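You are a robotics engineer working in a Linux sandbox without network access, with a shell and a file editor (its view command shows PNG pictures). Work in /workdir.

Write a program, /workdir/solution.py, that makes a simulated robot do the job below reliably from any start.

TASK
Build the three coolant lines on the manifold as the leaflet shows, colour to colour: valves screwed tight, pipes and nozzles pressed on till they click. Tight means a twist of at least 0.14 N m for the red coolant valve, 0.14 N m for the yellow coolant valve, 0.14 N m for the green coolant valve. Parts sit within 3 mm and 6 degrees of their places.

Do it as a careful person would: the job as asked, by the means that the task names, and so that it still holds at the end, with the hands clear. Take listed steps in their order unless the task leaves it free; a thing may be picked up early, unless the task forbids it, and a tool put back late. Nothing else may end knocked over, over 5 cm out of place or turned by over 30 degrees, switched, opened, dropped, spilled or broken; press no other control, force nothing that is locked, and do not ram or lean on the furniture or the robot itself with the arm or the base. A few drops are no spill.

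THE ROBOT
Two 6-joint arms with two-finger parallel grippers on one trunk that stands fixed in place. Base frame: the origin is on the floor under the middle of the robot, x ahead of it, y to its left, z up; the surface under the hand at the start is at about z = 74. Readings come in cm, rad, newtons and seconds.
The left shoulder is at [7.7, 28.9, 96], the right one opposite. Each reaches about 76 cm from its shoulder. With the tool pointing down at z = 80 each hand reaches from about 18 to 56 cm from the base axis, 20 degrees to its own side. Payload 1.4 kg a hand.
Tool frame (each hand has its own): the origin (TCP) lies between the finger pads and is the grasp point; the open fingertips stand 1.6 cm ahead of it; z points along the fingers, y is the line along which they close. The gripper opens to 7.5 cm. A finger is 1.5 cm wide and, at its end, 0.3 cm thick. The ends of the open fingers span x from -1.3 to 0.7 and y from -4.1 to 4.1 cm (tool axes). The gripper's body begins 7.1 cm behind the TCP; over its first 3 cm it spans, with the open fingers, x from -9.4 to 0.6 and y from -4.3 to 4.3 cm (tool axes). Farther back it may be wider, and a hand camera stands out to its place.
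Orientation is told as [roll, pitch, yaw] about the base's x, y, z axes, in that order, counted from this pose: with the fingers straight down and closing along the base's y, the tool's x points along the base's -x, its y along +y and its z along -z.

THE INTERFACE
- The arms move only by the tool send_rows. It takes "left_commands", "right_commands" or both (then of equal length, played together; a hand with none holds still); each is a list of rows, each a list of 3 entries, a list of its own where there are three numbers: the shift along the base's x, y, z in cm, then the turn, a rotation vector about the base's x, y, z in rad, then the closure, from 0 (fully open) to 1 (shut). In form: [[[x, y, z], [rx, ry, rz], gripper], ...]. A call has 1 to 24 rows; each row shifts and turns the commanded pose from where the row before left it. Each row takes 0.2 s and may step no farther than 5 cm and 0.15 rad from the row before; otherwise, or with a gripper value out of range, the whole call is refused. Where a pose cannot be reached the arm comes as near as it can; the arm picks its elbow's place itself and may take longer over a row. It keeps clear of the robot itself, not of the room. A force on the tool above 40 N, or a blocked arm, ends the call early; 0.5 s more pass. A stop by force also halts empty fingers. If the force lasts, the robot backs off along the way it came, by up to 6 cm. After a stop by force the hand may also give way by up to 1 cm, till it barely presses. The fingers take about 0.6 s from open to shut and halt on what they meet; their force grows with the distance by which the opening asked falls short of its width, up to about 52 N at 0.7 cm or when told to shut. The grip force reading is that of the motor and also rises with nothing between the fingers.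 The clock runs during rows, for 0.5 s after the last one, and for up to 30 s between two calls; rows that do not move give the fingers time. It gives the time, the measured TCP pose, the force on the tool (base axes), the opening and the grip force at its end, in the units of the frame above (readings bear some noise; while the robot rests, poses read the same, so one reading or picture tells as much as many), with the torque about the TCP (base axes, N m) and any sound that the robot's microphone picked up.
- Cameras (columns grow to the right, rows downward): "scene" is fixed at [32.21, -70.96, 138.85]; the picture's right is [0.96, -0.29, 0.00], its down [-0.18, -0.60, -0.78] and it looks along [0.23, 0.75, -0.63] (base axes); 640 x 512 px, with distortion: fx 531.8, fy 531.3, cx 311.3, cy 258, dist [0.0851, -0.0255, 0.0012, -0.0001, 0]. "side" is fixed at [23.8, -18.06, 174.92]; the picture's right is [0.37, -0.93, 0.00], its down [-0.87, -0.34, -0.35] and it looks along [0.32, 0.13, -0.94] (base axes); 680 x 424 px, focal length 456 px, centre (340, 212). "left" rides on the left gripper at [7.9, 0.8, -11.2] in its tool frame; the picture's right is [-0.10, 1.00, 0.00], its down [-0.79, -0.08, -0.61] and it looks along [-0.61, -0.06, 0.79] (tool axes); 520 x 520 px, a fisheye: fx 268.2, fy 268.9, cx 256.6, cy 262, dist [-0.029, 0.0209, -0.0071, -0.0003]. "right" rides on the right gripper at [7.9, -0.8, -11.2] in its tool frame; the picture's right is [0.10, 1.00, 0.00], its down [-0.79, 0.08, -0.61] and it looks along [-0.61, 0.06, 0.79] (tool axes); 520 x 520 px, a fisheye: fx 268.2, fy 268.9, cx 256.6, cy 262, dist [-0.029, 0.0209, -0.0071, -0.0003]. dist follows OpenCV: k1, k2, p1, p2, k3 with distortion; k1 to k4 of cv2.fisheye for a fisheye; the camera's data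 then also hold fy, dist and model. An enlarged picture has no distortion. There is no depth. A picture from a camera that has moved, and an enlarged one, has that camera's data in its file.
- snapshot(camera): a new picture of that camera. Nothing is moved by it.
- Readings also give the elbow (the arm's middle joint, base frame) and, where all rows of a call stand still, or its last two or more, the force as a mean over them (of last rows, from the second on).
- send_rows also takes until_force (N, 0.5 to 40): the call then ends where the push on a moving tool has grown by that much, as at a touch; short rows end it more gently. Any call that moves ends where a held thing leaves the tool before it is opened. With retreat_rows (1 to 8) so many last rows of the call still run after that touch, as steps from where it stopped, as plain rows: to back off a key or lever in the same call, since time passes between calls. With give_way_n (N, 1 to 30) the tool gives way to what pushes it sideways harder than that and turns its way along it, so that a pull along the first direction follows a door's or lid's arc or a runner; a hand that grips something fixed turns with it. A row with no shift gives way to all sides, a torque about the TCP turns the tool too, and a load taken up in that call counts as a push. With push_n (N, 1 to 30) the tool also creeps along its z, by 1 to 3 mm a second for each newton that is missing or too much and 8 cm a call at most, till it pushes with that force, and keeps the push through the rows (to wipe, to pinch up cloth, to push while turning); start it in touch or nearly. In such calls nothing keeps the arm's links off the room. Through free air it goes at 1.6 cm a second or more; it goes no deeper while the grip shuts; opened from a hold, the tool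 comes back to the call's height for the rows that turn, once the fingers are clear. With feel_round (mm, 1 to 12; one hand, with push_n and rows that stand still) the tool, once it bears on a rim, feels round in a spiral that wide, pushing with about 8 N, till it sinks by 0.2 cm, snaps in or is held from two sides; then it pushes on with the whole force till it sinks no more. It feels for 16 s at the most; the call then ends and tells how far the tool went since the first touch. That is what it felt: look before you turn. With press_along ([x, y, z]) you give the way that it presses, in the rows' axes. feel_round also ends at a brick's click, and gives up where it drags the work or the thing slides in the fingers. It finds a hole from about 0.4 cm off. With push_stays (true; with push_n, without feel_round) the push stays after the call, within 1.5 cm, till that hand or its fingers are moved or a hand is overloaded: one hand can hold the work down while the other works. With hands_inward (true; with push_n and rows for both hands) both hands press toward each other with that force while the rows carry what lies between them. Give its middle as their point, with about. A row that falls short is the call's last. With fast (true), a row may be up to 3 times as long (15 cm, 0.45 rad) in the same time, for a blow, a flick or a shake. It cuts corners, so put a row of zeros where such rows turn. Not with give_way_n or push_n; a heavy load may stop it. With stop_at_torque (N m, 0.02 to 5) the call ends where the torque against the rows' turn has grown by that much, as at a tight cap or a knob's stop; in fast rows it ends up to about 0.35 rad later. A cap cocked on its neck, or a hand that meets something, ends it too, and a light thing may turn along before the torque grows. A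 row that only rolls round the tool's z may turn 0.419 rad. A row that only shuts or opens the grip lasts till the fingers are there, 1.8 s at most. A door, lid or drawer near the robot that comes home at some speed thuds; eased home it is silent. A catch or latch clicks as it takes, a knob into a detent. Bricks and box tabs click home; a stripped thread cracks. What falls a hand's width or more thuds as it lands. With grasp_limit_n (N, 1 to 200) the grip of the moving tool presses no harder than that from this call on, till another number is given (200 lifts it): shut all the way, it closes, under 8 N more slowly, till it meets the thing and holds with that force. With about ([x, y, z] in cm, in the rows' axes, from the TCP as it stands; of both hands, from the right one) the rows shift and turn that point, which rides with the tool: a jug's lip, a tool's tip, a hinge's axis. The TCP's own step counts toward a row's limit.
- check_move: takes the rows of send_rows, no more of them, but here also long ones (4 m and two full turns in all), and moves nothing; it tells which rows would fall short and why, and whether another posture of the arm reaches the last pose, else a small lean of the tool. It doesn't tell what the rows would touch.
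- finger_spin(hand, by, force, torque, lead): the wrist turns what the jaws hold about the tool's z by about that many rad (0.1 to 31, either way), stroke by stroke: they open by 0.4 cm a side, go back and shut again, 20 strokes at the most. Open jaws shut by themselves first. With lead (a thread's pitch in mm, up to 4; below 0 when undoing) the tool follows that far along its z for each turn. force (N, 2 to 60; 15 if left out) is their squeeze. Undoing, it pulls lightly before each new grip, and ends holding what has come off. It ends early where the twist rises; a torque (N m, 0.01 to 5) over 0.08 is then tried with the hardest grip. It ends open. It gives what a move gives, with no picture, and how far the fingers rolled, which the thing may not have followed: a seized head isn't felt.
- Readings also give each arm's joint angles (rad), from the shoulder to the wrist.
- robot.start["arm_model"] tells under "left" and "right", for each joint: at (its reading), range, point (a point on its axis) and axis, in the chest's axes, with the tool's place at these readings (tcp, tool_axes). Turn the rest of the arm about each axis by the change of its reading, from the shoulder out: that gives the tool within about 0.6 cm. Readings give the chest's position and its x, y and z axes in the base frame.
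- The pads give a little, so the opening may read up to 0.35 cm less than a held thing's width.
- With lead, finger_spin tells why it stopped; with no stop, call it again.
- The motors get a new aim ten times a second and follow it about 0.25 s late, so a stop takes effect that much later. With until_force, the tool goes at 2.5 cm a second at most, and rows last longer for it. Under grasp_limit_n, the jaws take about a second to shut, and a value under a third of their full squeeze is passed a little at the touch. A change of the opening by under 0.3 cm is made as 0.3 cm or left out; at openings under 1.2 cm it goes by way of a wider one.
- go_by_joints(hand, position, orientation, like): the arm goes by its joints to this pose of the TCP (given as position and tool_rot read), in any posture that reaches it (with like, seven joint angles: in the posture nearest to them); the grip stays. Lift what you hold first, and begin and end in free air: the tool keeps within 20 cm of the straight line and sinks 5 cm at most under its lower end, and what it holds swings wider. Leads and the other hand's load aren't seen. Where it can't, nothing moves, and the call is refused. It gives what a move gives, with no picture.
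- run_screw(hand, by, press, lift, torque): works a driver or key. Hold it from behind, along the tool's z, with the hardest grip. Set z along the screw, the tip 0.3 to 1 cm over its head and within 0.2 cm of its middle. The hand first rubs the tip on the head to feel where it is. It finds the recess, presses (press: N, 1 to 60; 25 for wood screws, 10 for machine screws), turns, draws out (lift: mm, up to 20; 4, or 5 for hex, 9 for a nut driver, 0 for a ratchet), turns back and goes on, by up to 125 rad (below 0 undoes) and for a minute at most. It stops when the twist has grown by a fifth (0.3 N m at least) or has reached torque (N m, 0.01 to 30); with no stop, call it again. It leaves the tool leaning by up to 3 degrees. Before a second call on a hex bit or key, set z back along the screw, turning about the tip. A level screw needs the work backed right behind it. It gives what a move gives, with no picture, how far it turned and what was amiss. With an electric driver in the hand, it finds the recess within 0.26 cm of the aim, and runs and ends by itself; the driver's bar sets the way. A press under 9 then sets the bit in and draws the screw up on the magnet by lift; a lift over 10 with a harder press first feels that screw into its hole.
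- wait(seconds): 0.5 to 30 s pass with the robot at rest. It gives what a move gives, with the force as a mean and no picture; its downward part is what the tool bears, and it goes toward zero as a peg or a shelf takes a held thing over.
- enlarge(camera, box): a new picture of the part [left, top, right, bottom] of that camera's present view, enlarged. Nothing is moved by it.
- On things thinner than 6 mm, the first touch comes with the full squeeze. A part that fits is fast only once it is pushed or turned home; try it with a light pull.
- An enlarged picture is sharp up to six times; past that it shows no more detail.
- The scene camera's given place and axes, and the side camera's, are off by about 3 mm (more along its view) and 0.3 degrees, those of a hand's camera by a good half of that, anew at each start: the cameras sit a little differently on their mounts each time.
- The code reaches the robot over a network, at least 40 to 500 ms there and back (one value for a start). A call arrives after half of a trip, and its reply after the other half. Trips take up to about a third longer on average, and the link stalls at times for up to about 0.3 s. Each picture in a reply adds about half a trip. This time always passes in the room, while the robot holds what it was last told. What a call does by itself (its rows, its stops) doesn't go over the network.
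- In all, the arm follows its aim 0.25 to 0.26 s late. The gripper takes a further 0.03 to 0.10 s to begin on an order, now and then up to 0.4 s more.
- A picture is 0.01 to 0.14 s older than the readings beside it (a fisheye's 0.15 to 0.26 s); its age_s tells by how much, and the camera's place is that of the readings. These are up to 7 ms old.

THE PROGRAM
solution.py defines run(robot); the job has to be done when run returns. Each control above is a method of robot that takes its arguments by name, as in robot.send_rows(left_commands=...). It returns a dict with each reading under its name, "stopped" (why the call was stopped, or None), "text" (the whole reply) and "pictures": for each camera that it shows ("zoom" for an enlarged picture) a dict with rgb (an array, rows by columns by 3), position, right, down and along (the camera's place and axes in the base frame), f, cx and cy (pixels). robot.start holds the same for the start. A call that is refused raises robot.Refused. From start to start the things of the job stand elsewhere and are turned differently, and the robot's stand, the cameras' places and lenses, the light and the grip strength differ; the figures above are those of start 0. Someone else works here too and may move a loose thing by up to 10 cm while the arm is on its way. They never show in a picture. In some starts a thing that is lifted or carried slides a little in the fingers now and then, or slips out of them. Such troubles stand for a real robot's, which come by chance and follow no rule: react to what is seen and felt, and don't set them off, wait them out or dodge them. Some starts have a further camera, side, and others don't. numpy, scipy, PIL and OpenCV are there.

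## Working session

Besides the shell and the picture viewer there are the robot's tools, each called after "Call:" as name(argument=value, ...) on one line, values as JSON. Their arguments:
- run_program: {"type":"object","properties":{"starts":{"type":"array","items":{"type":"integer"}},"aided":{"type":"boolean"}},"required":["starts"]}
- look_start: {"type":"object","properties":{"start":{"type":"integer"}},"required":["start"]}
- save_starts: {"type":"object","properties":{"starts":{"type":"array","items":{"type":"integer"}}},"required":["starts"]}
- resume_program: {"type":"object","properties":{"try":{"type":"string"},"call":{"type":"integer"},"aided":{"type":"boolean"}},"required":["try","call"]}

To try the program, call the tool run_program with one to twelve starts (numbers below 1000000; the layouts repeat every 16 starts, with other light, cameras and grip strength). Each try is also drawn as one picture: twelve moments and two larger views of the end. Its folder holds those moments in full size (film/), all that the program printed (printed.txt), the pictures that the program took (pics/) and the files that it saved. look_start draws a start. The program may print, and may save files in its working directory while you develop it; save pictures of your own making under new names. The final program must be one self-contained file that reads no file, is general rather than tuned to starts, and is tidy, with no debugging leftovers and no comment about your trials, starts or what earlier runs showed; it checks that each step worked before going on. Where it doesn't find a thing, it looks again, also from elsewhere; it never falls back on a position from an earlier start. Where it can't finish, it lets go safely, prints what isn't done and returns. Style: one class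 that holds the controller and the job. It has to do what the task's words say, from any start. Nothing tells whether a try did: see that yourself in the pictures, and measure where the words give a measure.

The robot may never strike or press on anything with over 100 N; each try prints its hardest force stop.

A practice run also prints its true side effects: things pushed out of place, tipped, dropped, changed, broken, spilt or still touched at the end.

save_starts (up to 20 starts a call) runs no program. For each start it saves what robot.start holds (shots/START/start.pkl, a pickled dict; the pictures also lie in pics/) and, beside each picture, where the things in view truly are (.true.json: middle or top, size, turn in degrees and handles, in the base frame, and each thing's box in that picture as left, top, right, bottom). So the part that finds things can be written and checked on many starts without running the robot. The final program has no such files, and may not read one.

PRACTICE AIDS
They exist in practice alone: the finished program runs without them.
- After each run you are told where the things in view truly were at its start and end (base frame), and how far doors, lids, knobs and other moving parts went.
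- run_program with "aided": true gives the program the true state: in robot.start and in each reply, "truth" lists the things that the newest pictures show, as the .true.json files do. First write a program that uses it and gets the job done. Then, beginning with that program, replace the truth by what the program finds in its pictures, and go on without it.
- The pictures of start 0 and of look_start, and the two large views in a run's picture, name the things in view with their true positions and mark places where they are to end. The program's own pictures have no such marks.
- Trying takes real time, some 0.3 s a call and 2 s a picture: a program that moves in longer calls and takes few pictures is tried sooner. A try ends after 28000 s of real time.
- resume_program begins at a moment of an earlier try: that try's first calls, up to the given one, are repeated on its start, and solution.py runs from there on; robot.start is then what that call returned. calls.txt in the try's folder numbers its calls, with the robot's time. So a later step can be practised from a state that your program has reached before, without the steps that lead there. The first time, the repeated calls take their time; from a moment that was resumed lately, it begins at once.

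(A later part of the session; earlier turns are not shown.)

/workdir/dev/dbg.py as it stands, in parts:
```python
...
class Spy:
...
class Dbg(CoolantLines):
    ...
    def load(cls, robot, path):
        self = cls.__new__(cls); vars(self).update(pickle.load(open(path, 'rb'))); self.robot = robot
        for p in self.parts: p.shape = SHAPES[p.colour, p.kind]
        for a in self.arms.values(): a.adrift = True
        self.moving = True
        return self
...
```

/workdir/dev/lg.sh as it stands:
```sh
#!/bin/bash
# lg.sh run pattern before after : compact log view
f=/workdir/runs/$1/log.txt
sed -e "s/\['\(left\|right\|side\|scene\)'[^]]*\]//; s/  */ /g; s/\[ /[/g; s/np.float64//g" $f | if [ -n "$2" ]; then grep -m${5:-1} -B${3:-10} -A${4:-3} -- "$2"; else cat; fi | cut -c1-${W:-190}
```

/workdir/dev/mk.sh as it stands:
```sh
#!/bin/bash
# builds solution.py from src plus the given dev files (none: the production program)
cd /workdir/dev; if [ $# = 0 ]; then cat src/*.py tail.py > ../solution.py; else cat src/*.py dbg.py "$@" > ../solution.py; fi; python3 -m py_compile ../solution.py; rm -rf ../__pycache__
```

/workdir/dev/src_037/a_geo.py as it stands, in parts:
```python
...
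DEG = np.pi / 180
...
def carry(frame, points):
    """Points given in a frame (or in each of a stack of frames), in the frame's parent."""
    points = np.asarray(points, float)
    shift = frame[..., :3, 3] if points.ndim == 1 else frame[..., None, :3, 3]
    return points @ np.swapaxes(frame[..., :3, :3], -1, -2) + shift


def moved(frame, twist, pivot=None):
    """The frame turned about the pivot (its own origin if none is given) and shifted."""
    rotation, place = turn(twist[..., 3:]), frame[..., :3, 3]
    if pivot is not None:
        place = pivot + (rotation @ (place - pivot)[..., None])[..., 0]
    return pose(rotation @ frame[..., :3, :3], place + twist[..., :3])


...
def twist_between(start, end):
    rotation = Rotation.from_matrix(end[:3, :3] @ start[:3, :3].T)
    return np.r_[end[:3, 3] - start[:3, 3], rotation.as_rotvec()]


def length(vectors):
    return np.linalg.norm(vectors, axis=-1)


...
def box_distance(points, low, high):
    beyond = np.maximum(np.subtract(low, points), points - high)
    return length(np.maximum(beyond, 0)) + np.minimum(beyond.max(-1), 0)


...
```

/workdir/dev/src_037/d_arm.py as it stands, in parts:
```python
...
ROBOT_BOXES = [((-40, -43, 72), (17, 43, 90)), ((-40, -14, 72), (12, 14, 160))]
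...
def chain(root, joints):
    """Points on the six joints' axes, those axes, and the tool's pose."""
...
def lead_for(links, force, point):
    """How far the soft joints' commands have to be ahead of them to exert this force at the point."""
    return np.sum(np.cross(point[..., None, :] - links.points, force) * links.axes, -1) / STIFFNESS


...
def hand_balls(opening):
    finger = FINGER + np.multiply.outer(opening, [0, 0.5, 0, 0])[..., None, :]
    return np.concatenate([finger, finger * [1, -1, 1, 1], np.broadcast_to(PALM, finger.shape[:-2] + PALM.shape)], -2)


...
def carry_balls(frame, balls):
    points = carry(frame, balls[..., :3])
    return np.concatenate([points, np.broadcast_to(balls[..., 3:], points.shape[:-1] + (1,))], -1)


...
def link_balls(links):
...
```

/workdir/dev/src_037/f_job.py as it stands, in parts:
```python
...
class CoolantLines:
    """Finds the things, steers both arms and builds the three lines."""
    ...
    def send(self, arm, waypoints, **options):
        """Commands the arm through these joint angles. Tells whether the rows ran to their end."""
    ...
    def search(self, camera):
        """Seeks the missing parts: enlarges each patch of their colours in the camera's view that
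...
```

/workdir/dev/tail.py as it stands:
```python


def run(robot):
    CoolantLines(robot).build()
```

View /workdir/dev/a.png

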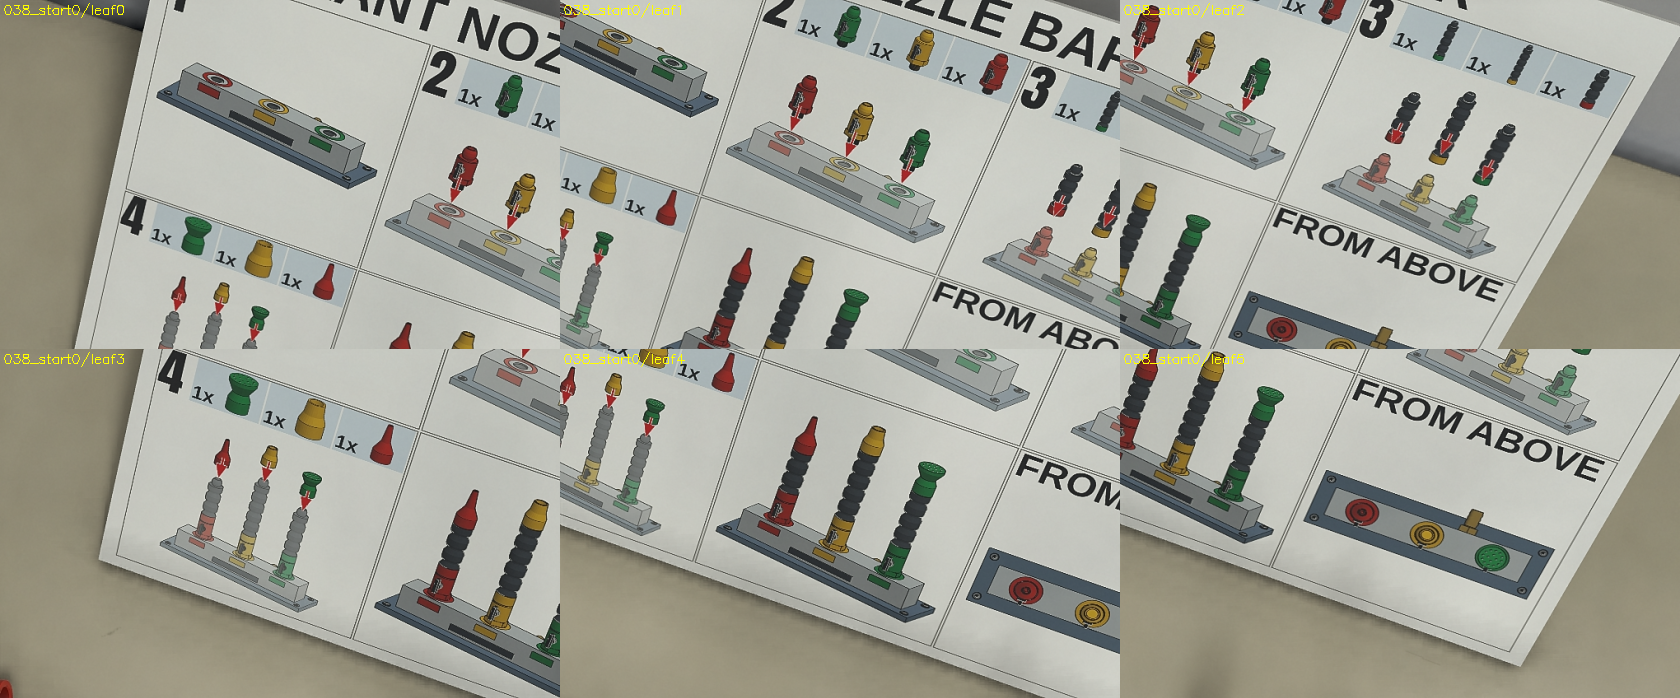

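```bash
cd /workdir/runs; for d in 037_*; do echo -n "$d: "; awk '/INSERT/{if(n!="")printf "%s:%d%s ",n,c/2,ok; n=substr($3,1,1) substr($4,1,1); c=0; ok="?"} / down /{c++} /inserted/{ok=""} / push /{ok=ok "p"} END{printf "%s:%d%s\n",n,c/2,ok}' $d/log.txt; done; cd ../dev; grep -A14 "Traceback" ../runs/037_start163/log.txt | cut -c1-170 | tail -12
```

```text
037_start160: rv:1 gv:1 yv:1 rp:1p gp:1p yp:1p rn:1p gn:1p yn:1p
037_start161: rv:1 gv:1 yv:1 rp:1p gp:1pp yp:1p rn:1p gn:1p yn:1p
037_start162: rv:1 gv:1 yv:6? yv:1 rp:1p gp:1p yp:1pp rn:1p gn:1p yn:1p
037_start163: rv:1 gv:1 yv:1 rp:1p gp:1p yp:1ppp yp:1p gn:1ppp yn:1p rn:1p gn:0
037_start164: rv:1 gv:1 yv:1 rp:1p gp:1p yp:1p rn:1p gn:1p yn:1p
037_start167: rv:1 gv:1 yv:2 rp:1p gp:1p yp:1p rn:1p gn:1ppp yn:1p
037_start168: rv:1 gv:2 yv:1 rp:1p gp:1pp yp:1p rn:1pp gn:1p yn:1p
037_start169: rv:1 gv:1 yv:1 rp:1p gp:1p yp:0? yp:1p rn:1p yn:1p gn:1p
037_start170: rv:1 gv:2 yv:1 rp:1p gp:1p yp:1p rn:2p gn:1p yn:0? yn:1p
037_start172: rv:1 gv:6 yv:1 rp:1p gp:1p yp:1p rn:1p gn:1p yn:1p
         ~~~~^^^^^^
  File "solution.py", line 1962, in mount
    (self.start_thread if part.kind == 'valve' else self.press_on)(self.pick(part, plan))
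    ~~~~~~~~~~~~~~~~~~~~~~~~~~~~~~~~~~~~~~~~~~~~~~~~~~~~~~~~~~~~~~^^^^^^^^^^^^^^^^^^^^^^^
  File "solution.py", line 1842, in press_on
    self.insert(arm, seat, SOCKET_DEPTH, 0.25)
    ~~~~~~~~~~~^^^^^^^^^^^^^^^^^^^^^^^^^^^^^^^
  File "solution.py", line 2071, in insert
    self.seat_now = seat; super().insert(arm, seat, *a); log('inserted', (part.frame - seat)[:3, 3], arm.load)
                          ~~~~~~~~~~~~~~^^^^^^^^^^^^^^^
  File "solution.py", line 1816, in insert
    self.go_to(arm, shifted(seat, (mouth + 2.5) * Z) @ inverse(arm.grip))
```

```bash
cd /workdir/dev; for s in 160 172; do W=170 ./lg.sh 037_start$s "stuck above" 9 12 | grep -v -E "settle|SAVED"; echo; done
```

```text
 881.1 valve green up 0.19 lever 64 off -3 share 0.67
 910.9 measure right True fix 61.0 0.88 own 0.79 hand [-0.02 -0.01 0. 0.03 0.03 0.08] [('green', 'valve', (172.0), (0.71))]
 910.9 valve green up 0.13 lever -108 off 3 share 0.71
 927.0 call 534 send_rows STOP stopped in row 8 (right hand): the torque grew by the amount asked; the commanded pose is now the measured one ['stopped in row 8 (right ha
 930.5 twist True 2.24
 934.7 measure right True fix 153.0 0.91 own 0.75 hand [0.14 0.11 0.05 -0.04 -0.08 0.15] [('green', 'valve', (121.0), (0.68))]
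 934.7 valve green up 0.13 lever 98 off 0 share 0.68
 934.7 TROUBLE green valve RuntimeError('it is stuck above its seat')
 943.5 STEP 13 mount yellow valve [5.29 44.69 1.26] head -78 slope 0 sc 0.89 cpu 130
 944.8 PICK yellow valve [5.29 44.69 1.26] head -78 slope 0 sc 0.89 left cost 1.8 open 5.0 w 3.2 foot [2.87 -0.44 1.86] slant 68 lean 22 q [-4. 74. 44. 66. -21. 71.]
 954.8 measure left True fix 43.0 0.96 own 0.76 hand [-0.02 -0. -0.07 -0.04 0.02 0. ] [('yellow', 'valve', (104.0), (0.76))]
 954.8 check_place [0.19 -0.03 0.12] yellow valve [5.48 44.66 1.38] head -79 slope 2 sc 0.92
 954.8 replan left cost 1.8 open 5.0 w 3.2 foot [2.87 -0.44 1.61] slant 68 lean 20 q [-3. 73. 45. 65. -19. 72.]
 960.5 measure left True fix 44.0 0.94 own 0.78 hand [0.01 -0.03 0.01 -0.04 -0. 0. ] [('yellow', 'valve', (120.0), (0.78))]
 960.5 check_place [-0.01 0.17 -0.11] yellow valve [5.46 44.83 1.27] head -78 slope 4 sc 0.90
 960.5 replan left cost 1.8 open 5.0 w 3.2 foot [2.87 -0.44 1.86] slant 68 lean 18 q [-2. 72. 46. 65. -17. 72.]
 980.0 TROUBLE yellow valve RuntimeError('the fingers missed it')

1380.9 valve green up 0.16 lever 65 off 1 share 0.73
1411.5 measure right True fix 64.0 0.89 own 0.80 hand [-0.02 -0. -0.04 0.08 0.11 -0.03] [('green', 'valve', (150.0), (0.72))]
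1411.5 valve green up 0.10 lever -114 off 0 share 0.72
1430.2 call 836 send_rows STOP stopped in row 8 (right hand): the torque grew by the amount asked; the commanded pose is now the measured one ['stopped in row 8 (right ha
1434.0 twist True 2.27
1438.3 measure right True fix 187.0 0.92 own 0.72 hand [0. 0.18 0. 0.02 -0.14 0.2 ] [('green', 'valve', (161.0), (0.68))]
1438.3 valve green up 0.14 lever 93 off 1 share 0.68
1438.3 TROUBLE green valve RuntimeError('it is stuck above its seat')
1447.5 STEP 13 mount yellow valve [-18.18 0.18 1.15] head -75 slope -0 sc 0.84 cpu 210
1449.0 PICK yellow valve [-18.18 0.18 1.15] head -75 slope -0 sc 0.84 right cost 1.8 open 5.0 w 3.2 foot [2.68 -0.42 2.25] slant 60 lean 30 q [19. 37. 126. 14. -32. 96.]
1460.2 measure right True fix 134.0 0.99 own 0.87 hand [0.06 -0.03 0.02 0.01 -0.05 -0.1 ] [('yellow', 'valve', (175.0), (0.71))]
1460.2 check_place [-0.16 0.08 0.14] yellow valve [-18.34 0.27 1.3 ] head -76 slope -2 sc 0.89
1460.2 replan right cost 1.1 open 5.0 w 3.2 foot [2.68 -0.44 2.25] slant 60 lean 32 q [19. 37. 127. 13. -33. 96.]
1467.3 measure right True fix 139.0 0.99 own 0.85 hand [-0.08 -0.03 -0.04 0.1 0.11 0.08] [('yellow', 'valve', (204.0), (0.77))]
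1467.3 check_place [0.03 -0.01 0.26] yellow valve [-18.31 0.26 1.56] head -75 slope -2 sc 0.81
1467.3 replan right cost 1.2 open 5.0 w 3.2 foot [2.68 -0.43 1.75] slant 60 lean 32 q [19. 38. 126. 13. -34. 96.]
1485.4 measure right True fix 133.0 0.99 own 0.91 hand [-0.04 0.12 -0.01 0.12 -0.05 0.2 ] [('yellow', 'valve', (355.0), (0.87))]
1485.4 grip open 3.19 foot [2.43 -0.49 2.18] slant 57.5 skew 0.1 foot at [-18.85 2.79 5.19] tilt [14.57 -55.41]
```

```bash
cd /workdir/dev; W=200 ./lg.sh 037_start163 | awk '$1>1290' | grep -v -E "measure|settle|SAVED|replan|recognise|check_place|^ *File|^ *[~^]" | cut -c1-185 | head -70
```

```text
1296.6 valve yellow up 0.21 lever 72 off 0 share 0.69
1324.1 valve yellow up 0.15 lever -107 off 1 share 0.72
1351.6 valve yellow up 0.08 lever 74 off -0 share 0.70
1364.0 twist True 2.25
1367.5 valve yellow up 0.08 lever 70 off 4 share 0.55
1367.5 STEP 17 mount red pipe [-10.44 -33.15 1.15] head -67 slope -0 sc 0.68 cpu 255
1367.5 PICK red pipe [-10.44 -33.15 1.15] head -67 slope -0 sc 0.68 right cost 1.5 open 4.1 w 2.3 foot [4.56 0. 2.36] slant 70 lean 20 q [-101. 40. 111. 50. -3. 10.]
1396.9 grip open 2.23 foot [4.46 -0.04 2.28] slant 69.5 skew -0.3 foot at [-12.21 -29.31 4.93] tilt [21.75 -53. ]
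1396.9 picked 2.23
1396.9 INSERT red pipe [20. 7. 153. -26. 58. 36.]
1406.3 grip open 2.23 foot [4.49 -0.04 2.2 ] slant 70.4 skew -0.3 foot at [-0.11 7.6 11.56] tilt [0.73 -0.25]
1409.5 grip open 2.23 foot [4.5 -0.05 2.18] slant 70.5 skew -0.2 foot at [-0.03 7.38 9.64] tilt [0.13 0.19]
1415.1 down [-0.02 0.03 0.24] [0.64 0.07 -0.3 ]
1415.9 down [0.04 0.06 0.13] [-0.85 0.28 1.6 ]
1415.9 inserted [0.04 0.06 0.13] [-0.85 0.28 1.6 0. 0.01 -0. ]
1418.7 call 965 send_rows ['heard: snap']
1418.7 push 18 True [0.02 0.05 0.02]
1422.2 STEP 18 mount green pipe [2.56 -26.61 6.09] head -40 slope 90 sc 0.78 cpu 263
1423.3 PICK green pipe [2.56 -26.61 6.09] head -40 slope 90 sc 0.78 right cost 1.4 open 4.1 w 2.3 foot [4.28 0. 2.48] slant 62 lean 62 q [-93. 20. 144. 2. -60. -73.]
1452.3 grip open 2.21 foot [4.24 -0.06 2.47] slant 61.8 skew -0.1 foot at [2.38 -26.45 4.66] tilt [0.07 -0.09]
1452.3 picked 2.21
1452.3 INSERT green pipe [0. -8. 156. 7. 58. 58.]
1460.1 grip open 2.21 foot [4.24 -0.07 2.49] slant 61.8 skew -0.1 foot at [0.01 -7.44 11.42] tilt [0.53 -0.82]
1463.2 grip open 2.21 foot [4.22 -0.06 2.51] slant 61.8 skew -0.1 foot at [-0.04 -7.58 9.74] tilt [0.16 0.24]
1469.3 down [0.02 -0.01 0.2 ] [0.42 -0.99 0.7 ]
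1470.1 down [0.09 0.01 0.12] [0.57 -0. 1.2 ]
1470.1 inserted [0.09 0.01 0.12] [0.57 -0. 1.2 -0.01 0.04 0.04]
1472.9 call 1018 send_rows ['heard: snap']
1472.9 push 18 True [0.07 -0.03 0.02]
1476.3 STEP 19 mount yellow pipe [2.53 -19.97 7.12] head -80 slope 90 sc 0.76 cpu 271
1477.4 PICK yellow pipe [2.53 -19.97 7.12] head -80 slope 90 sc 0.76 right cost 1.2 open 4.1 w 2.3 foot [4.28 0. 2.48] slant 62 lean 62 q [-82. 16. 151. -3. -60. -71.]
1504.1 grip open 2.21 foot [4.08 -0.12 2.35] slant 61.3 skew 0.5 foot at [2.3 -19.88 4.68] tilt [0.11 -0.28]
1504.1 picked 2.21
1504.1 INSERT yellow pipe [8. -6. 158. -12. 49. 40.]
1514.0 grip open 2.21 foot [4.06 -0.1 2.39] slant 61.0 skew 0.3 foot at [0.14 -0.03 11.39] tilt [-0.33 -0.18]
1518.2 grip open 2.21 foot [4.08 -0.09 2.37] slant 61.0 skew 0.3 foot at [-0.05 0.05 9.71] tilt [0.26 -0.32]
1521.9 down [-0.02 -0.05 0.14] [-0.71 0.57 0.9 ]
1522.7 down [0.02 0.07 0.11] [-0.57 -0.42 1.5 ]
1522.7 inserted [0.02 0.07 0.11] [-0.57 -0.42 1.5 -0.02 -0.01 0.01]
1524.1 call 1070 send_rows ["right hand out of reach, approached as far as the arm can: row 4 (row 4: the arm would meet the robot's body; short by 1.8 cm and 0.07 rad)"]
1524.1 push 18 False [-0.21 -0.03 -0.26]
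1526.0 grip open 2.21 foot [4.15 -0.09 2.31] slant 61.1 skew 0.1 foot at [-0.25 -0.04 7.29] tilt [0.28 -0.55]
1528.4 call 1077 send_rows ["right hand out of reach, approached as far as the arm can: row 1 (row 1: the arm would meet the robot's body; short by 3.0 cm and 0.122 rad)"]
1528.4 push 23 False [-0.15 -0.1 -0.13]
1530.2 grip open 2.21 foot [4.14 -0.08 2.32] slant 61.1 skew 0.1 foot at [-0.14 -0.08 7.35] tilt [0.19 -0.26]
1532.7 call 1084 send_rows ["right hand out of reach, approached as far as the arm can: row 1 (row 1: the arm would meet the robot's body; short by 1.4 cm and 0.052 rad)"]
1532.7 push 28 False [-0.23 -0.1 -0.29]
1534.5 grip open 2.21 foot [4.15 -0.08 2.33] slant 60.9 skew 0.0 foot at [-0.15 -0.11 7.25] tilt [0.64 0.49]
1534.5 TROUBLE yellow pipe RuntimeError('it did not click')
1552.4 PUT yellow pipe [-9.04 -39.01 2.09] head -60 slope -0 sc 0.77
1554.7 STEP 20 mount yellow pipe [-9.04 -39.01 2.09] head -60 slope -0 sc 0.77 cpu 281
1555.8 PICK yellow pipe [-9.04 -39.01 2.09] head -60 slope -0 sc 0.77 right cost 1.2 open 4.1 w 2.3 foot [4.28 0. 2.48] slant 62 lean 28 q [-103. 52. 91. 67. -0. 3.]
1576.2 grip open 2.21 foot [4.23 -0.07 2.93] slant 62.0 skew -0.1 foot at [-11.76 -32.83 4.85] tilt [27.24 -50.4 ]
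1576.2 picked 2.21
1576.2 INSERT yellow pipe [11. -6. 156. -5. 54. 46.]
1584.9 grip open 2.21 foot [4.22 -0.06 2.96] slant 61.7 skew -0.1 foot at [-0.19 0.25 11.31] tilt [0.07 -0.42]
1588.3 grip open 2.2 foot [4.23 -0.06 2.95] slant 61.8 skew -0.1 foot at [-0.12 -0.1 9.59] tilt [0.36 0.15]
1593.7 down [0.05 0.1 0.26] [0.42 -0.42 1. ]
1594.5 down [0.17 0.07 0.28] [-2.05 -0.49 4.7 ]
1594.5 inserted [0.17 0.07 0.28] [-2.05 -0.49 4.7 -0.06 0.13 -0.01]
1595.9 call 1148 send_rows ["right hand out of reach, approached as far as the arm can: row 4 (row 4: the arm would meet the robot's body; short by 1.5 cm and 0.07 rad)", 'heard: snap']
1595.9 push 18 True [-0.14 -0.15 -0.37]
1598.5 call 1151 send_rows ["right hand out of reach, approached as far as the arm can: row 1 (row 1: the arm would meet the robot's body; short by 2.2 cm and 0.087 rad)"]
1598.5 STEP 21 mount red nozzle [-18.93 15.34 1.05] head 66 slope -14 sc 0.88 cpu 288
1599.6 PICK red nozzle [-18.93 15.34 1.05] head 66 slope -14 sc 0.88 right cost 1.1 open 4.2 w 2.4 foot [0.79 -0. 0.59] slant 80 lean 24 q [30. 53. 88. 64. -5. 8.]
1603.8 route right None 0.9s [-0.28 3. ]
1603.8 TROUBLE red nozzle RuntimeError('the arm found no free way')
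1610.4 STEP 22 mount green nozzle [-20.97 30.02 1.55] head -0 slope 5 sc 0.86 cpu 291
1611.5 PICK green nozzle [-20.97 30.02 1.55] head -0 slope 5 sc 0.86 left cost 2.1 open 4.2 w 2.4 foot [0.8 0. 0.48] slant 88 lean 3 q [-43. 57. 69. 49. 2. 2.]
1635.6 grip open 2.25 foot [0.03 -0.06 0.28] slant 85.9 skew 1.5 foot at [-23.06 29.94 5.06] tilt [57.18 0.34]
```

```bash
cd /workdir/dev; grep -h "out of reach" ../runs/037*/log.txt | sed 's/.*can: //; s/row [0-9]*//g; s/short by.*//' | sort | uniq -c; grep -c "out of reach" ../runs/037*/log.txt | tr '\n' ' '; W=200 ./lg.sh 037_start163 | awk '$1>1635' | grep -E "TROUBLE|INSERT|push|inserted|route|PUT|PICK" | cut -c1-150; grep -B3 -A1 "ValueError" ../runs/037_start163/log.txt | cut -c1-150; cat > x30.py <<'EOF'
def run(robot):
    job = CoolantLines(Spy(robot)); arm = job.arms['right']; rng = np.random.default_rng(0)
    job.send(job.arms['left'], [job.arms['left'].aim + [1.2, 0, 0, 0, 0, 0]])
    q0 = np.array([0, 0, 120, 20, 0, 0]) * DEG; job.send(arm, [q0] * 3); out = []
    for k in range(220):
        q1 = rng.uniform([-40, -25, 150, -70, -78, -115], [40, 45, 174, 86, 78, 115]) * DEG
        qs = np.linspace(q0, q1, 25)[1:]; command, rows = arm.command, []
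        for q in qs:
            step = twist_between(command, chain(arm.base, q).tool); command = moved(command, step)
            rows.append([step[:3].tolist(), step[3:].tolist(), 0.7])
        out.append((qs, robot.check_move(right_commands=rows)['text']))
    pickle.dump((arm.base, out), open('self.pkl', 'wb'))
EOF
./mk.sh x30.py
```

```text
      3  (: the arm can't take that pose from this posture; 
      1  (: the arm is stretched; 
      6  (: the arm would meet the robot's body; 
../runs/037_start160/log.txt:0 ../runs/037_start161/log.txt:2 ../runs/037_start162/log.txt:0 ../runs/037_start163/log.txt:7 ../runs/037_start164/log.txt:0 ../runs/037_start167/log.txt:1 ../runs/037_start168/log.txt:0 ../runs/037_start169/log.txt:0 ../runs/037_start170/log.txt:0 ../runs/037_start172/log.txt:0 1635.6 INSERT green nozzle [-69. 73. 43. -26. 18. 1.]
1657.5 inserted [0.08 -0.17 0.87] [-0.14 0.57 1.7 -0.01 0.04 -0. ]
1661.7 push 18 False [0.06 -0.15 1.01]
1667.7 push 23 False [-0.09 -0.44 1.65]
1676.2 push 28 False [0.16 -0.48 1.02]
1678.3 TROUBLE green nozzle RuntimeError('it did not click')
1694.1 PUT green nozzle [-26.98 38.91 1.54] head 15 slope 5 sc 0.93
1697.8 PICK yellow nozzle [-14.19 26.53 1.14] head -170 slope -12 sc 0.92 right cost 1.8 open 4.2 w 2.4 foot [0.76 -0. 0.95] slant 72 lean 30 q [46. 4
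1728.3 INSERT yellow nozzle [13. -21. 153. 2. 60. 37.]
1751.3 inserted [0.03 0.29 0.64] [0.99 -0.99 4.9 -0.04 -0.01 0.01]
1752.8 push 18 True [-0.18 0.11 -0.53]
1757.6 PICK red nozzle [-18.93 15.34 1.05] head 66 slope -14 sc 0.88 right cost 1.1 open 4.2 w 2.4 foot [0.79 -0. 0.59] slant 80 lean 24 q [30. 53. 88
1781.4 INSERT red nozzle [24. 8. 159. -54. 66. 20.]
1799.9 inserted [-0.03 0.09 0.51] [-5.59 -2.61 3.4 -0.02 0.05 0.03]
1802.7 push 18 True [-0.05 0. -0.14]
1807.3 PICK green nozzle [-26.98 38.91 1.54] head 15 slope 5 sc 0.93 left cost 1.9 open 4.2 w 2.4 foot [0.8 0. 0.48] slant 88 lean 3 q [-30. 47. 89. 4
1835.0 INSERT green nozzle [-70. 71. 48. -27. 16. 1.]
1835.0 TROUBLE green nozzle Traceback (most recent call last):
 self.seat_now = seat; super().insert(arm, seat, *a); log('inserted', (part.frame - seat)[:3, 3], arm.load)
 route = self.route(arm, goal)
 File "solution.py", line 2102, in route
 if r is None or time.process_time() - t > 1: log('route', arm.name, r and len(r), '%.1fs' % (time.process_time() - t), self.arm_room(arm, np.array([a
1845.0 PUT green nozzle [-27.24 39.05 1.48] head 15 slope 4 sc 0.90
1848.7 PICK green nozzle [-27.24 39.05 1.48] head 15 slope 4 sc 0.90 left cost 2.0 open 4.2 w 2.4 foot [0.8 0. 0.73] slant 88 lean 2 q [-30. 47. 88. 4
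1869.5 TROUBLE green nozzle RuntimeError('it can not be mounted with this grip')
1878.8 PUT green nozzle [-27.36 38.92 1.47] head 15 slope 4 sc 0.90
  File "solution.py", line 2102, in route
    if r is None or time.process_time() - t > 1: log('route', arm.name, r and len(r), '%.1fs' % (time.process_time() - t), self.arm_room(arm, np.array
                                                                        ^^^^^^^^^^^^
ValueError: The truth value of an array with more than one element is ambiguous. Use a.any() or a.all()
```

Call:
run_program(starts=[0])

```text
start 0: the program ran to its end; ended at 43 s after 222 calls; force stops 0; side effects: none; picture: runs/039_start0/film.png
truly, at the start (base frame, cm): red coolant valve middle [71.9, 25.8, 75.2], turned 127.0 degrees; short jointed pipe middle [39.1, -28.8, 75.2], turned -160.0 degrees; red needle nozzle middle [57.2, 4.9, 74.9], turned 101.0 degrees; yellow coolant valve middle [55.7, 37.3, 75.2], turned 11.0 degrees; long jointed pipe middle [52.5, -27.4, 81.1], turned -90.0 degrees; yellow wide nozzle middle [37.1, 2.6, 75.1], turned 126.0 degrees; green coolant valve middle [49.8, 6.7, 75.2], turned -82.0 degrees; medium jointed pipe middle [52.5, -34.0, 80.1], turned -90.0 degrees; green shower nozzle middle [35.9, 9.2, 75.4], turned -53.0 degrees
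truly, at the end (base frame, cm): red coolant valve middle [71.9, 25.8, 75.2], turned 127.0 degrees; short jointed pipe middle [39.1, -28.8, 75.2], turned -160.0 degrees; red needle nozzle middle [57.2, 4.9, 74.9], turned 101.0 degrees; yellow coolant valve middle [55.7, 37.3, 75.2], turned 11.0 degrees; long jointed pipe middle [52.5, -27.4, 81.1], turned -90.0 degrees; yellow wide nozzle middle [37.1, 2.6, 75.1], turned 126.0 degrees; green coolant valve middle [49.8, 6.7, 75.2], turned -82.0 degrees; medium jointed pipe middle [52.5, -34.0, 80.1], turned -90.0 degrees; green shower nozzle middle [35.9, 9.2, 75.4], turned -53.0 degrees; leaflet middle [77.2, -19.7, 87.3], turned -90.0 degrees
```

```bash
cd /workdir/dev; python3 -c "
import pickle,re,collections
b,out=pickle.load(open('../runs/039_start0/self.pkl','rb'))
print(out[0][1][:500]); print(out[1][1][:500])
print(collections.Counter(re.sub(r'[-0-9.]+','#',t)[:130] for _,t in out).most_common(6))"
```

```text
every row is in reach
right hand would fall short: row 12, 13, 14, 15, 16, 17, 18, 19, 20, 21, 22, 23, 24 (row 12: the arm would meet the robot's body; short by 0.4 cm and 0.035 rad; no clear posture reaches the last pose from here)
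[('every row is in reach', 82), ("right hand would fall short: row #, #, #, #, #, #, #, #, #, #, # (row #: the arm would meet the robot's body; short by # cm and # ", 20), ("right hand would fall short: row #, #, #, #, #, #, #, #, #, #, #, # (row #: the arm would meet the robot's body; short by # cm and", 14), ("right hand would fall short: row #, #, #, #, #, #, #, #, #, #, #, #, # (row #: the arm would meet the robot's body; short by # cm ", 13), ("right hand would fall short: row #, # (row #: the arm would meet the robot's body; short by # cm and # rad; no clear posture reach", 13), ("right hand would fall short: row #, #, #, #, # (row #: the arm would meet the robot's body; short by # cm and # rad; no clear post", 11)]
```

```bash
cd /workdir/dev; sed -i "s/r and len(r), /r is not None and len(r), /" dbg.py; cat > t18.py <<'EOF'
from lib import *
import re
b,out=pickle.load(open('../runs/039_start0/self.pkl','rb'))
print(b[:3,3])
def seg(P,a,c):
    t=np.clip((P-a)@(c-a)/((c-a)@(c-a)),0,1); return length(P-a-t[:,None]*(c-a))
def feats(q):
    L=chain(b,q); B=carry_balls(L.tool,hand_balls(2.25)); P,r=B[:,:3],B[:,3]
    up=seg(P,L.points[1],L.points[2])-r; col=seg(P,b[:3,3],b[:3,3]-12*Z)-r
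    box=min((box_distance(P,*x)-r).min() for x in ROBOT_BOXES)
    W=link_balls(L)[-3:]; w=(np.minimum(seg(W[:,:3],L.points[1],L.points[2]),seg(W[:,:3],b[:3,3],b[:3,3]-12*Z))-W[:,3]).min()
    return [up.min(),col.min(),box,w,up.argmin()-len(B),(P[:,2]-r).min()]
rows=[]
good=[]
for qs,t in out:
    m=re.search(r'\(row (\d+): ([^;]*)',t); k=int(m[1])-1 if m else 24
    good+=[feats(q) for q in qs[max(0,k-3):k]]
    if m: rows.append((m[2][:22],np.rint(qs[k]/DEG),np.array(feats(qs[k]))))
good=np.array(good); print('good min',good.min(0), np.percentile(good[:,:4],[2,10],axis=0))
bad=[r for r in rows if r[2][2]>1.5]
print(len(rows),len(bad))
for r in sorted(bad,key=lambda r:-min(r[2][0],r[2][1]))[:14]: print(*r)
print(np.percentile([min(r[2][0],r[2][1]) for r in bad],[0,10,50,90]))
for q in ([8,-6,158,-12,49,40],[11,-6,156,-5,54,46],[0,-8,156,7,58,58],[24,8,159,-54,66,20],[13,-21,153,2,60,37]): print(q,np.array(feats(np.array(q)*DEG)))
EOF
python3 t18.py
```

```text
Traceback (most recent call last):
  File "/workdir/dev/t18.py", line 3, in <module>
    b,out=pickle.load(open('../runs/039_start0/self.pkl','rb'))
                      ~~~~^^^^^^^^^^^^^^^^^^^^^^^^^^^^^^^^^^^^
FileNotFoundError: [Errno 2] No such file or directory: '../runs/039_start0/self.pkl'
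```

```bash
cd /workdir/dev; sed -i "s#'../runs#'/workdir/runs#" t18.py; python3 t18.py
```

```text
[  6. -30.  96.]
good min [  3.44   3.32  -6.27   3.61 -24.    65.43] [[ 4.58  5.62 -3.73  5.11]
 [ 6.38  7.29 -2.    7.75]]
138 3
the arm would meet the [  4.   1. 142.  46.  12.  14.] [ 3.32  5.26  1.74 14.71 -2.   81.59]
the arm would meet the [-14.  -9. 144.  42.  30.   1.] [ 3.22  5.14  1.77 14.32 -1.   85.07]
the arm would meet the [  5. -10. 145.  42. -18.   3.] [ 2.82  4.74  3.67 14.13 -2.   83.86]
[2.82 2.9  3.22 3.3 ]
[8, -6, 158, -12, 49, 40] [14.62 16.56  5.03  9.76 -8.   82.07]
[11, -6, 156, -5, 54, 46] [14.98 16.8   5.05 10.46 -8.   82.22]
[0, -8, 156, 7, 58, 58] [13.88 15.66  4.56 10.46 -8.   82.08]
[24, 8, 159, -54, 66, 20] [17.23 19.6   8.03  9.4  -8.   80.95]
[13, -21, 153, 2, 60, 37] [15.73 16.71  5.26 11.49 -8.   87.61]
```

```bash
cd /workdir/dev; cat >> t18.py <<'EOF'
print()
def balls(q):
    L=chain(b,q); return np.vstack([link_balls(L)[-6:],carry_balls(L.tool,hand_balls(2.25))])
G=[];Bd=[]
for qs,t in out:
    m=re.search(r'\(row (\d+): ([^;]*)',t); k=int(m[1])-1 if m else 24
    G+=[balls(q) for q in qs[max(0,k-2):k]]
    if m and min(feats(qs[k])[:2])>3.4: Bd.append(balls(qs[k]))
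G,Bd=np.array(G),np.array(Bd); best=[]
for x in np.arange(10,22,.5):
  for z in np.arange(84,96,.5):
    for zl in (60,72,76,78,80,82,84):
      f=lambda A:(box_distance(A[...,:3],(-40,-60,zl),(x,60,z))-A[...,3]).min(1)
      g,d=f(G),f(Bd)
      for th in (0,1,2,3): best.append(((g<th).sum()+2*(d>th).sum(),x,z,zl,th,(g<th).sum(),(d>th).sum()))
print(len(G),len(Bd)); [print(*r) for r in sorted(best)[:5]]
for q,grip in (([8,-6,158,-12,49,40],[4.1,0,2.4]),([11,-6,156,-5,54,46],[4.2,0,2.9]),([0,-8,156,7,58,58],[4.2,0,2.5]),([24,8,159,-54,66,20],[.8,0,.6])):
    q=np.array(q)*DEG; L=chain(b,q); lead=lead_for(L,-18*Z,carry(L.tool,grip))
    for s in (.8,1):
        A=balls(q+s*lead); _,x,z,zl,th,_,_=sorted(best)[0]; d=box_distance(A[:,:3],(-40,-60,zl),(x,60,z))-A[:,3]
        print(np.rint((q+s*lead)/DEG),np.array(feats(q+s*lead)),'%.1f'%d.min(),A[d.argmin()])
EOF
python3 t18.py | tail -15
```

```text
440 130
126 17.5 84.0 84 1 90 18
128 18.5 84.5 84 0 80 24
128 18.5 85.0 84 0 88 20
129 18.0 85.0 82 0 83 23
132 18.5 84.0 84 0 72 30
[  8.  -3. 161.  -3.  42.  40.] [12.48 11.37 -0.53  8.73 -8.   79.37] -0.7 [ 18.57 -25.26  83.03   2.1 ]
[  8.  -3. 162.  -1.  40.  40.] [11.94 10.12 -1.92  8.47 -8.   78.37] -1.1 [ 17.18 -25.19  82.96   2.1 ]
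[ 11.  -4. 159.   2.  46.  46.] [12.97 12.16 -0.06  9.5  -8.   80.07] -0.4 [ 19.04 -24.27  83.28   2.1 ]
[ 11.  -3. 159.   4.  44.  46.] [12.46 11.06 -1.34  9.26 -8.   79.09] -1.3 [ 17.76 -24.16  83.21   2.1 ]
[  0.  -6. 158.  12.  49.  58.] [12.17 12.19  0.66  9.59 -8.   80.54] 0.2 [ 19.76 -26.19  83.47   2.1 ]
[  0.  -5. 159.  13.  46.  58.] [11.75 11.39 -0.31  9.36 -8.   79.66] -0.7 [ 18.79 -25.74  83.43   2.1 ]
[ 24.  11. 161. -43.  61.  20.] [15.62 16.75  4.53  8.48 -8.   78.11] 5.0 [ 23.63 -24.33  80.51   2.1 ]
[ 24.  12. 162. -41.  60.  20.] [15.17 15.41  3.16  8.25 -8.   77.63] 4.1 [ 22.26 -24.81  80.09   2.1 ]
```

```bash
cd /workdir/dev; f(){ W=${5:-175} ./lg.sh 037_start$1 "$2" $3 0 ${4:-1} | grep -v -E "measure|settle|SAVED|check_place|picked|STEP|^--" ; echo; }; f 163 "yellow valve.*can not be mounted" 11; f 167 "can not be mounted" 11; f 169 "can not be mounted" 11; f 163 "nozzle.*can not be mounted" 11;  f 164 "no free way" 6; f 170 "no free way" 8 2
```

```text
1075.3 PICK yellow valve [-27.04 15.01 1.48] head 60 slope -0 sc 0.75 left cost 1.4 open 5.0 w 3.2 foot [2.87 -0.44 1.61] slant 68 lean 22 q [-50. 57. 77. 54. 21. -63.]
1089.8 replan left cost 1.6 open 5.0 w 3.2 foot [2.87 -0.44 1.61] slant 68 lean 20 q [-50. 55. 80. 52. 20. -64.]
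1094.4 replan left cost 1.5 open 5.0 w 3.2 foot [2.87 -0.44 1.36] slant 68 lean 24 q [-50. 58. 77. 55. 23. -62.]
1108.5 grip open 3.18 foot [2.82 -0.48 1.64] slant 65.4 skew -0.3 foot at [-28.54 12.78 5.19] tilt [29.63 49.04]
1108.5 TROUBLE yellow valve RuntimeError('it can not be mounted with this grip')

1100.3 PICK yellow valve [-27.16 3.1 1.3 ] head 45 slope 0 sc 0.77 left cost 1.6 open 5.0 w 3.2 foot [2.87 -0.44 1.86] slant 68 lean 22 q [-50. 39. 114. 21. 22. -94.]
1118.3 replan left cost 1.8 open 5.0 w 3.2 foot [2.87 -0.44 1.86] slant 68 lean 21 q [-50. 39. 114. 21. 21. -95.]
1123.1 replan left cost 1.7 open 5.0 w 3.2 foot [2.87 -0.44 1.86] slant 68 lean 20 q [-51. 39. 114. 21. 21. -95.]
1137.2 grip open 3.17 foot [2.97 -0.55 1.79] slant 70.9 skew -0.2 foot at [-28.87 0.66 4.84] tilt [40.45 40.57]
1137.2 TROUBLE yellow valve RuntimeError('it can not be mounted with this grip')

1190.8 PICK yellow valve [-17.9 21.06 1.54] head -90 slope 0 sc 0.79 left cost 0.8 open 5.0 w 3.2 foot [2.68 -0.44 2. ] slant 60 lean 30 q [-47. 54. 90. 59. -19. 40.]
1208.1 replan left cost 1.0 open 5.0 w 3.2 foot [2.68 -0.44 2. ] slant 60 lean 29 q [-47. 54. 90. 59. -19. 40.]
1213.0 replan left cost 0.9 open 5.0 w 3.2 foot [2.68 -0.44 2. ] slant 60 lean 29 q [-47. 54. 90. 59. -19. 40.]
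1223.7 grip open 3.3 foot [2.09 -0.15 1.98] slant 62.0 skew -5.8 foot at [-16.69 23.25 5.04] tilt [-4.9 -57.08]
1223.7 TROUBLE yellow valve RuntimeError('it can not be mounted with this grip')

1848.7 PICK green nozzle [-27.24 39.05 1.48] head 15 slope 4 sc 0.90 left cost 2.0 open 4.2 w 2.4 foot [0.8 0. 0.73] slant 88 lean 2 q [-30. 47. 88. 41. 1. 1.]
1855.1 replan left cost 2.0 open 4.2 w 2.4 foot [0.8 0. 0.73] slant 88 lean 2 q [-30. 47. 88. 42. 1. 2.]
1858.7 replan left cost 2.0 open 4.2 w 2.4 foot [0.8 0. 0.73] slant 88 lean 3 q [-30. 46. 90. 40. 1. 2.]
1869.5 grip open 2.25 foot [0.83 -0.09 0.76] slant 85.5 skew 2.2 foot at [-29.32 38.41 4.92] tilt [54.74 15.4 ]
1869.5 TROUBLE green nozzle RuntimeError('it can not be mounted with this grip')

1793.4 call 1072 send_rows ['heard: snap']
1793.4 push 18 True [0.06 -0.1 -0.07]
1799.2 PICK yellow nozzle [-15.14 15.1 1.16] head -105 slope -12 sc 0.62 left cost 0.9 open 4.2 w 2.4 foot [0.79 -0. 0.84] slant 80 lean 22 q [-55. 59. 74. 60. -16. 47.]
1802.9 route left None 0.8s [2.24 3. ]
1802.9 TROUBLE yellow nozzle RuntimeError('the arm found no free way')

 365.7 grip open 2.31 foot [-0.31 -0.07 1.2 ] slant -99.5 skew -3.2 foot at [11.96 4.64 4.73] tilt [-13.28 54.27]
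 377.4 PUT yellow nozzle [-24.06 3.03 1.18] head -120 slope -12 sc 0.90
 378.4 PICK yellow valve [11.09 0.21 1.21] head 75 slope 1 sc 0.87 right cost 2.1 open 5.0 w 3.2 foot [2.3 -0.44 -0.88] slant 130 lean 41 q [16. 71. 48. 35. -35. -51.]
 384.4 route right None 1.1s [1.27 2.7 ]
 384.4 TROUBLE yellow valve RuntimeError('the arm found no free way')
1452.7 replan left cost 2.0 open 4.2 w 2.4 foot [0.8 0. 0.62] slant 96 lean 6 q [-64. 50. 85. 49. -3. 67.]
1465.0 grip open 2.24 foot [0.79 0.12 1.01] slant 96.5 skew 1.3 foot at [-20.94 2.31 5.37] tilt [-34.45 -44.5 ]
1465.0 INSERT yellow nozzle [-54. 48. 103. -70. -51. 10.]
1465.0 route left None 0.5s [1.25 1.72]
1465.0 TROUBLE yellow nozzle RuntimeError('the arm found no free way')
```

```bash
cd /workdir/dev; ls; wc -l src/*; cat mk.sh; cat tail.py src/tail.py 2>/dev/null
```

```text
a.png
b.pkl
b.png
bundle.py
cam.py
dbg.py
e1.py
e2.py
e3.py
ed.py
err.py
exp.py
fits.pkl
fix.py
good_037.py
hv.py
kin.py
lg.sh
lib.py
m0.png
m1.png
m2.png
m3.png
mk.sh
mo.py
mont.py
o.py
src
src_037
src_old
t1.py
t10.py
t11.py
t12.py
t13.py
t14.py
t15.py
t16.py
t17.py
t18.py
t2.py
t3.py
t4.py
t5.py
t6.py
t7.py
t8.py
t9.py
tail.py
vat.py
x1.py
x10.py
x11.py
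x12.py
x13.py
x2.py
x20.py
x21.py
x22.py
x23.py
x24.py
x25.py
x26.py
x27.py
x28.py
x29.py
x3.py
x30.py
x4.py
x5.py
x6.py
x7.py
x8.py
x9.py
xc.py
   118 src/a_geo.py
   113 src/b_models.py
   485 src/c_vision.py
   223 src/d_arm.py
    80 src/e_grips.py
   494 src/f_job.py
   492 src/g_job.py
  2005 total
#!/bin/bash
# builds solution.py from src plus the given dev files (none: the production program)
cd /workdir/dev; if [ $# = 0 ]; then cat src/*.py tail.py > ../solution.py; else cat src/*.py dbg.py "$@" > ../solution.py; fi; python3 -m py_compile ../solution.py; rm -rf ../__pycache__


def run(robot):
    CoolantLines(robot).build()
```

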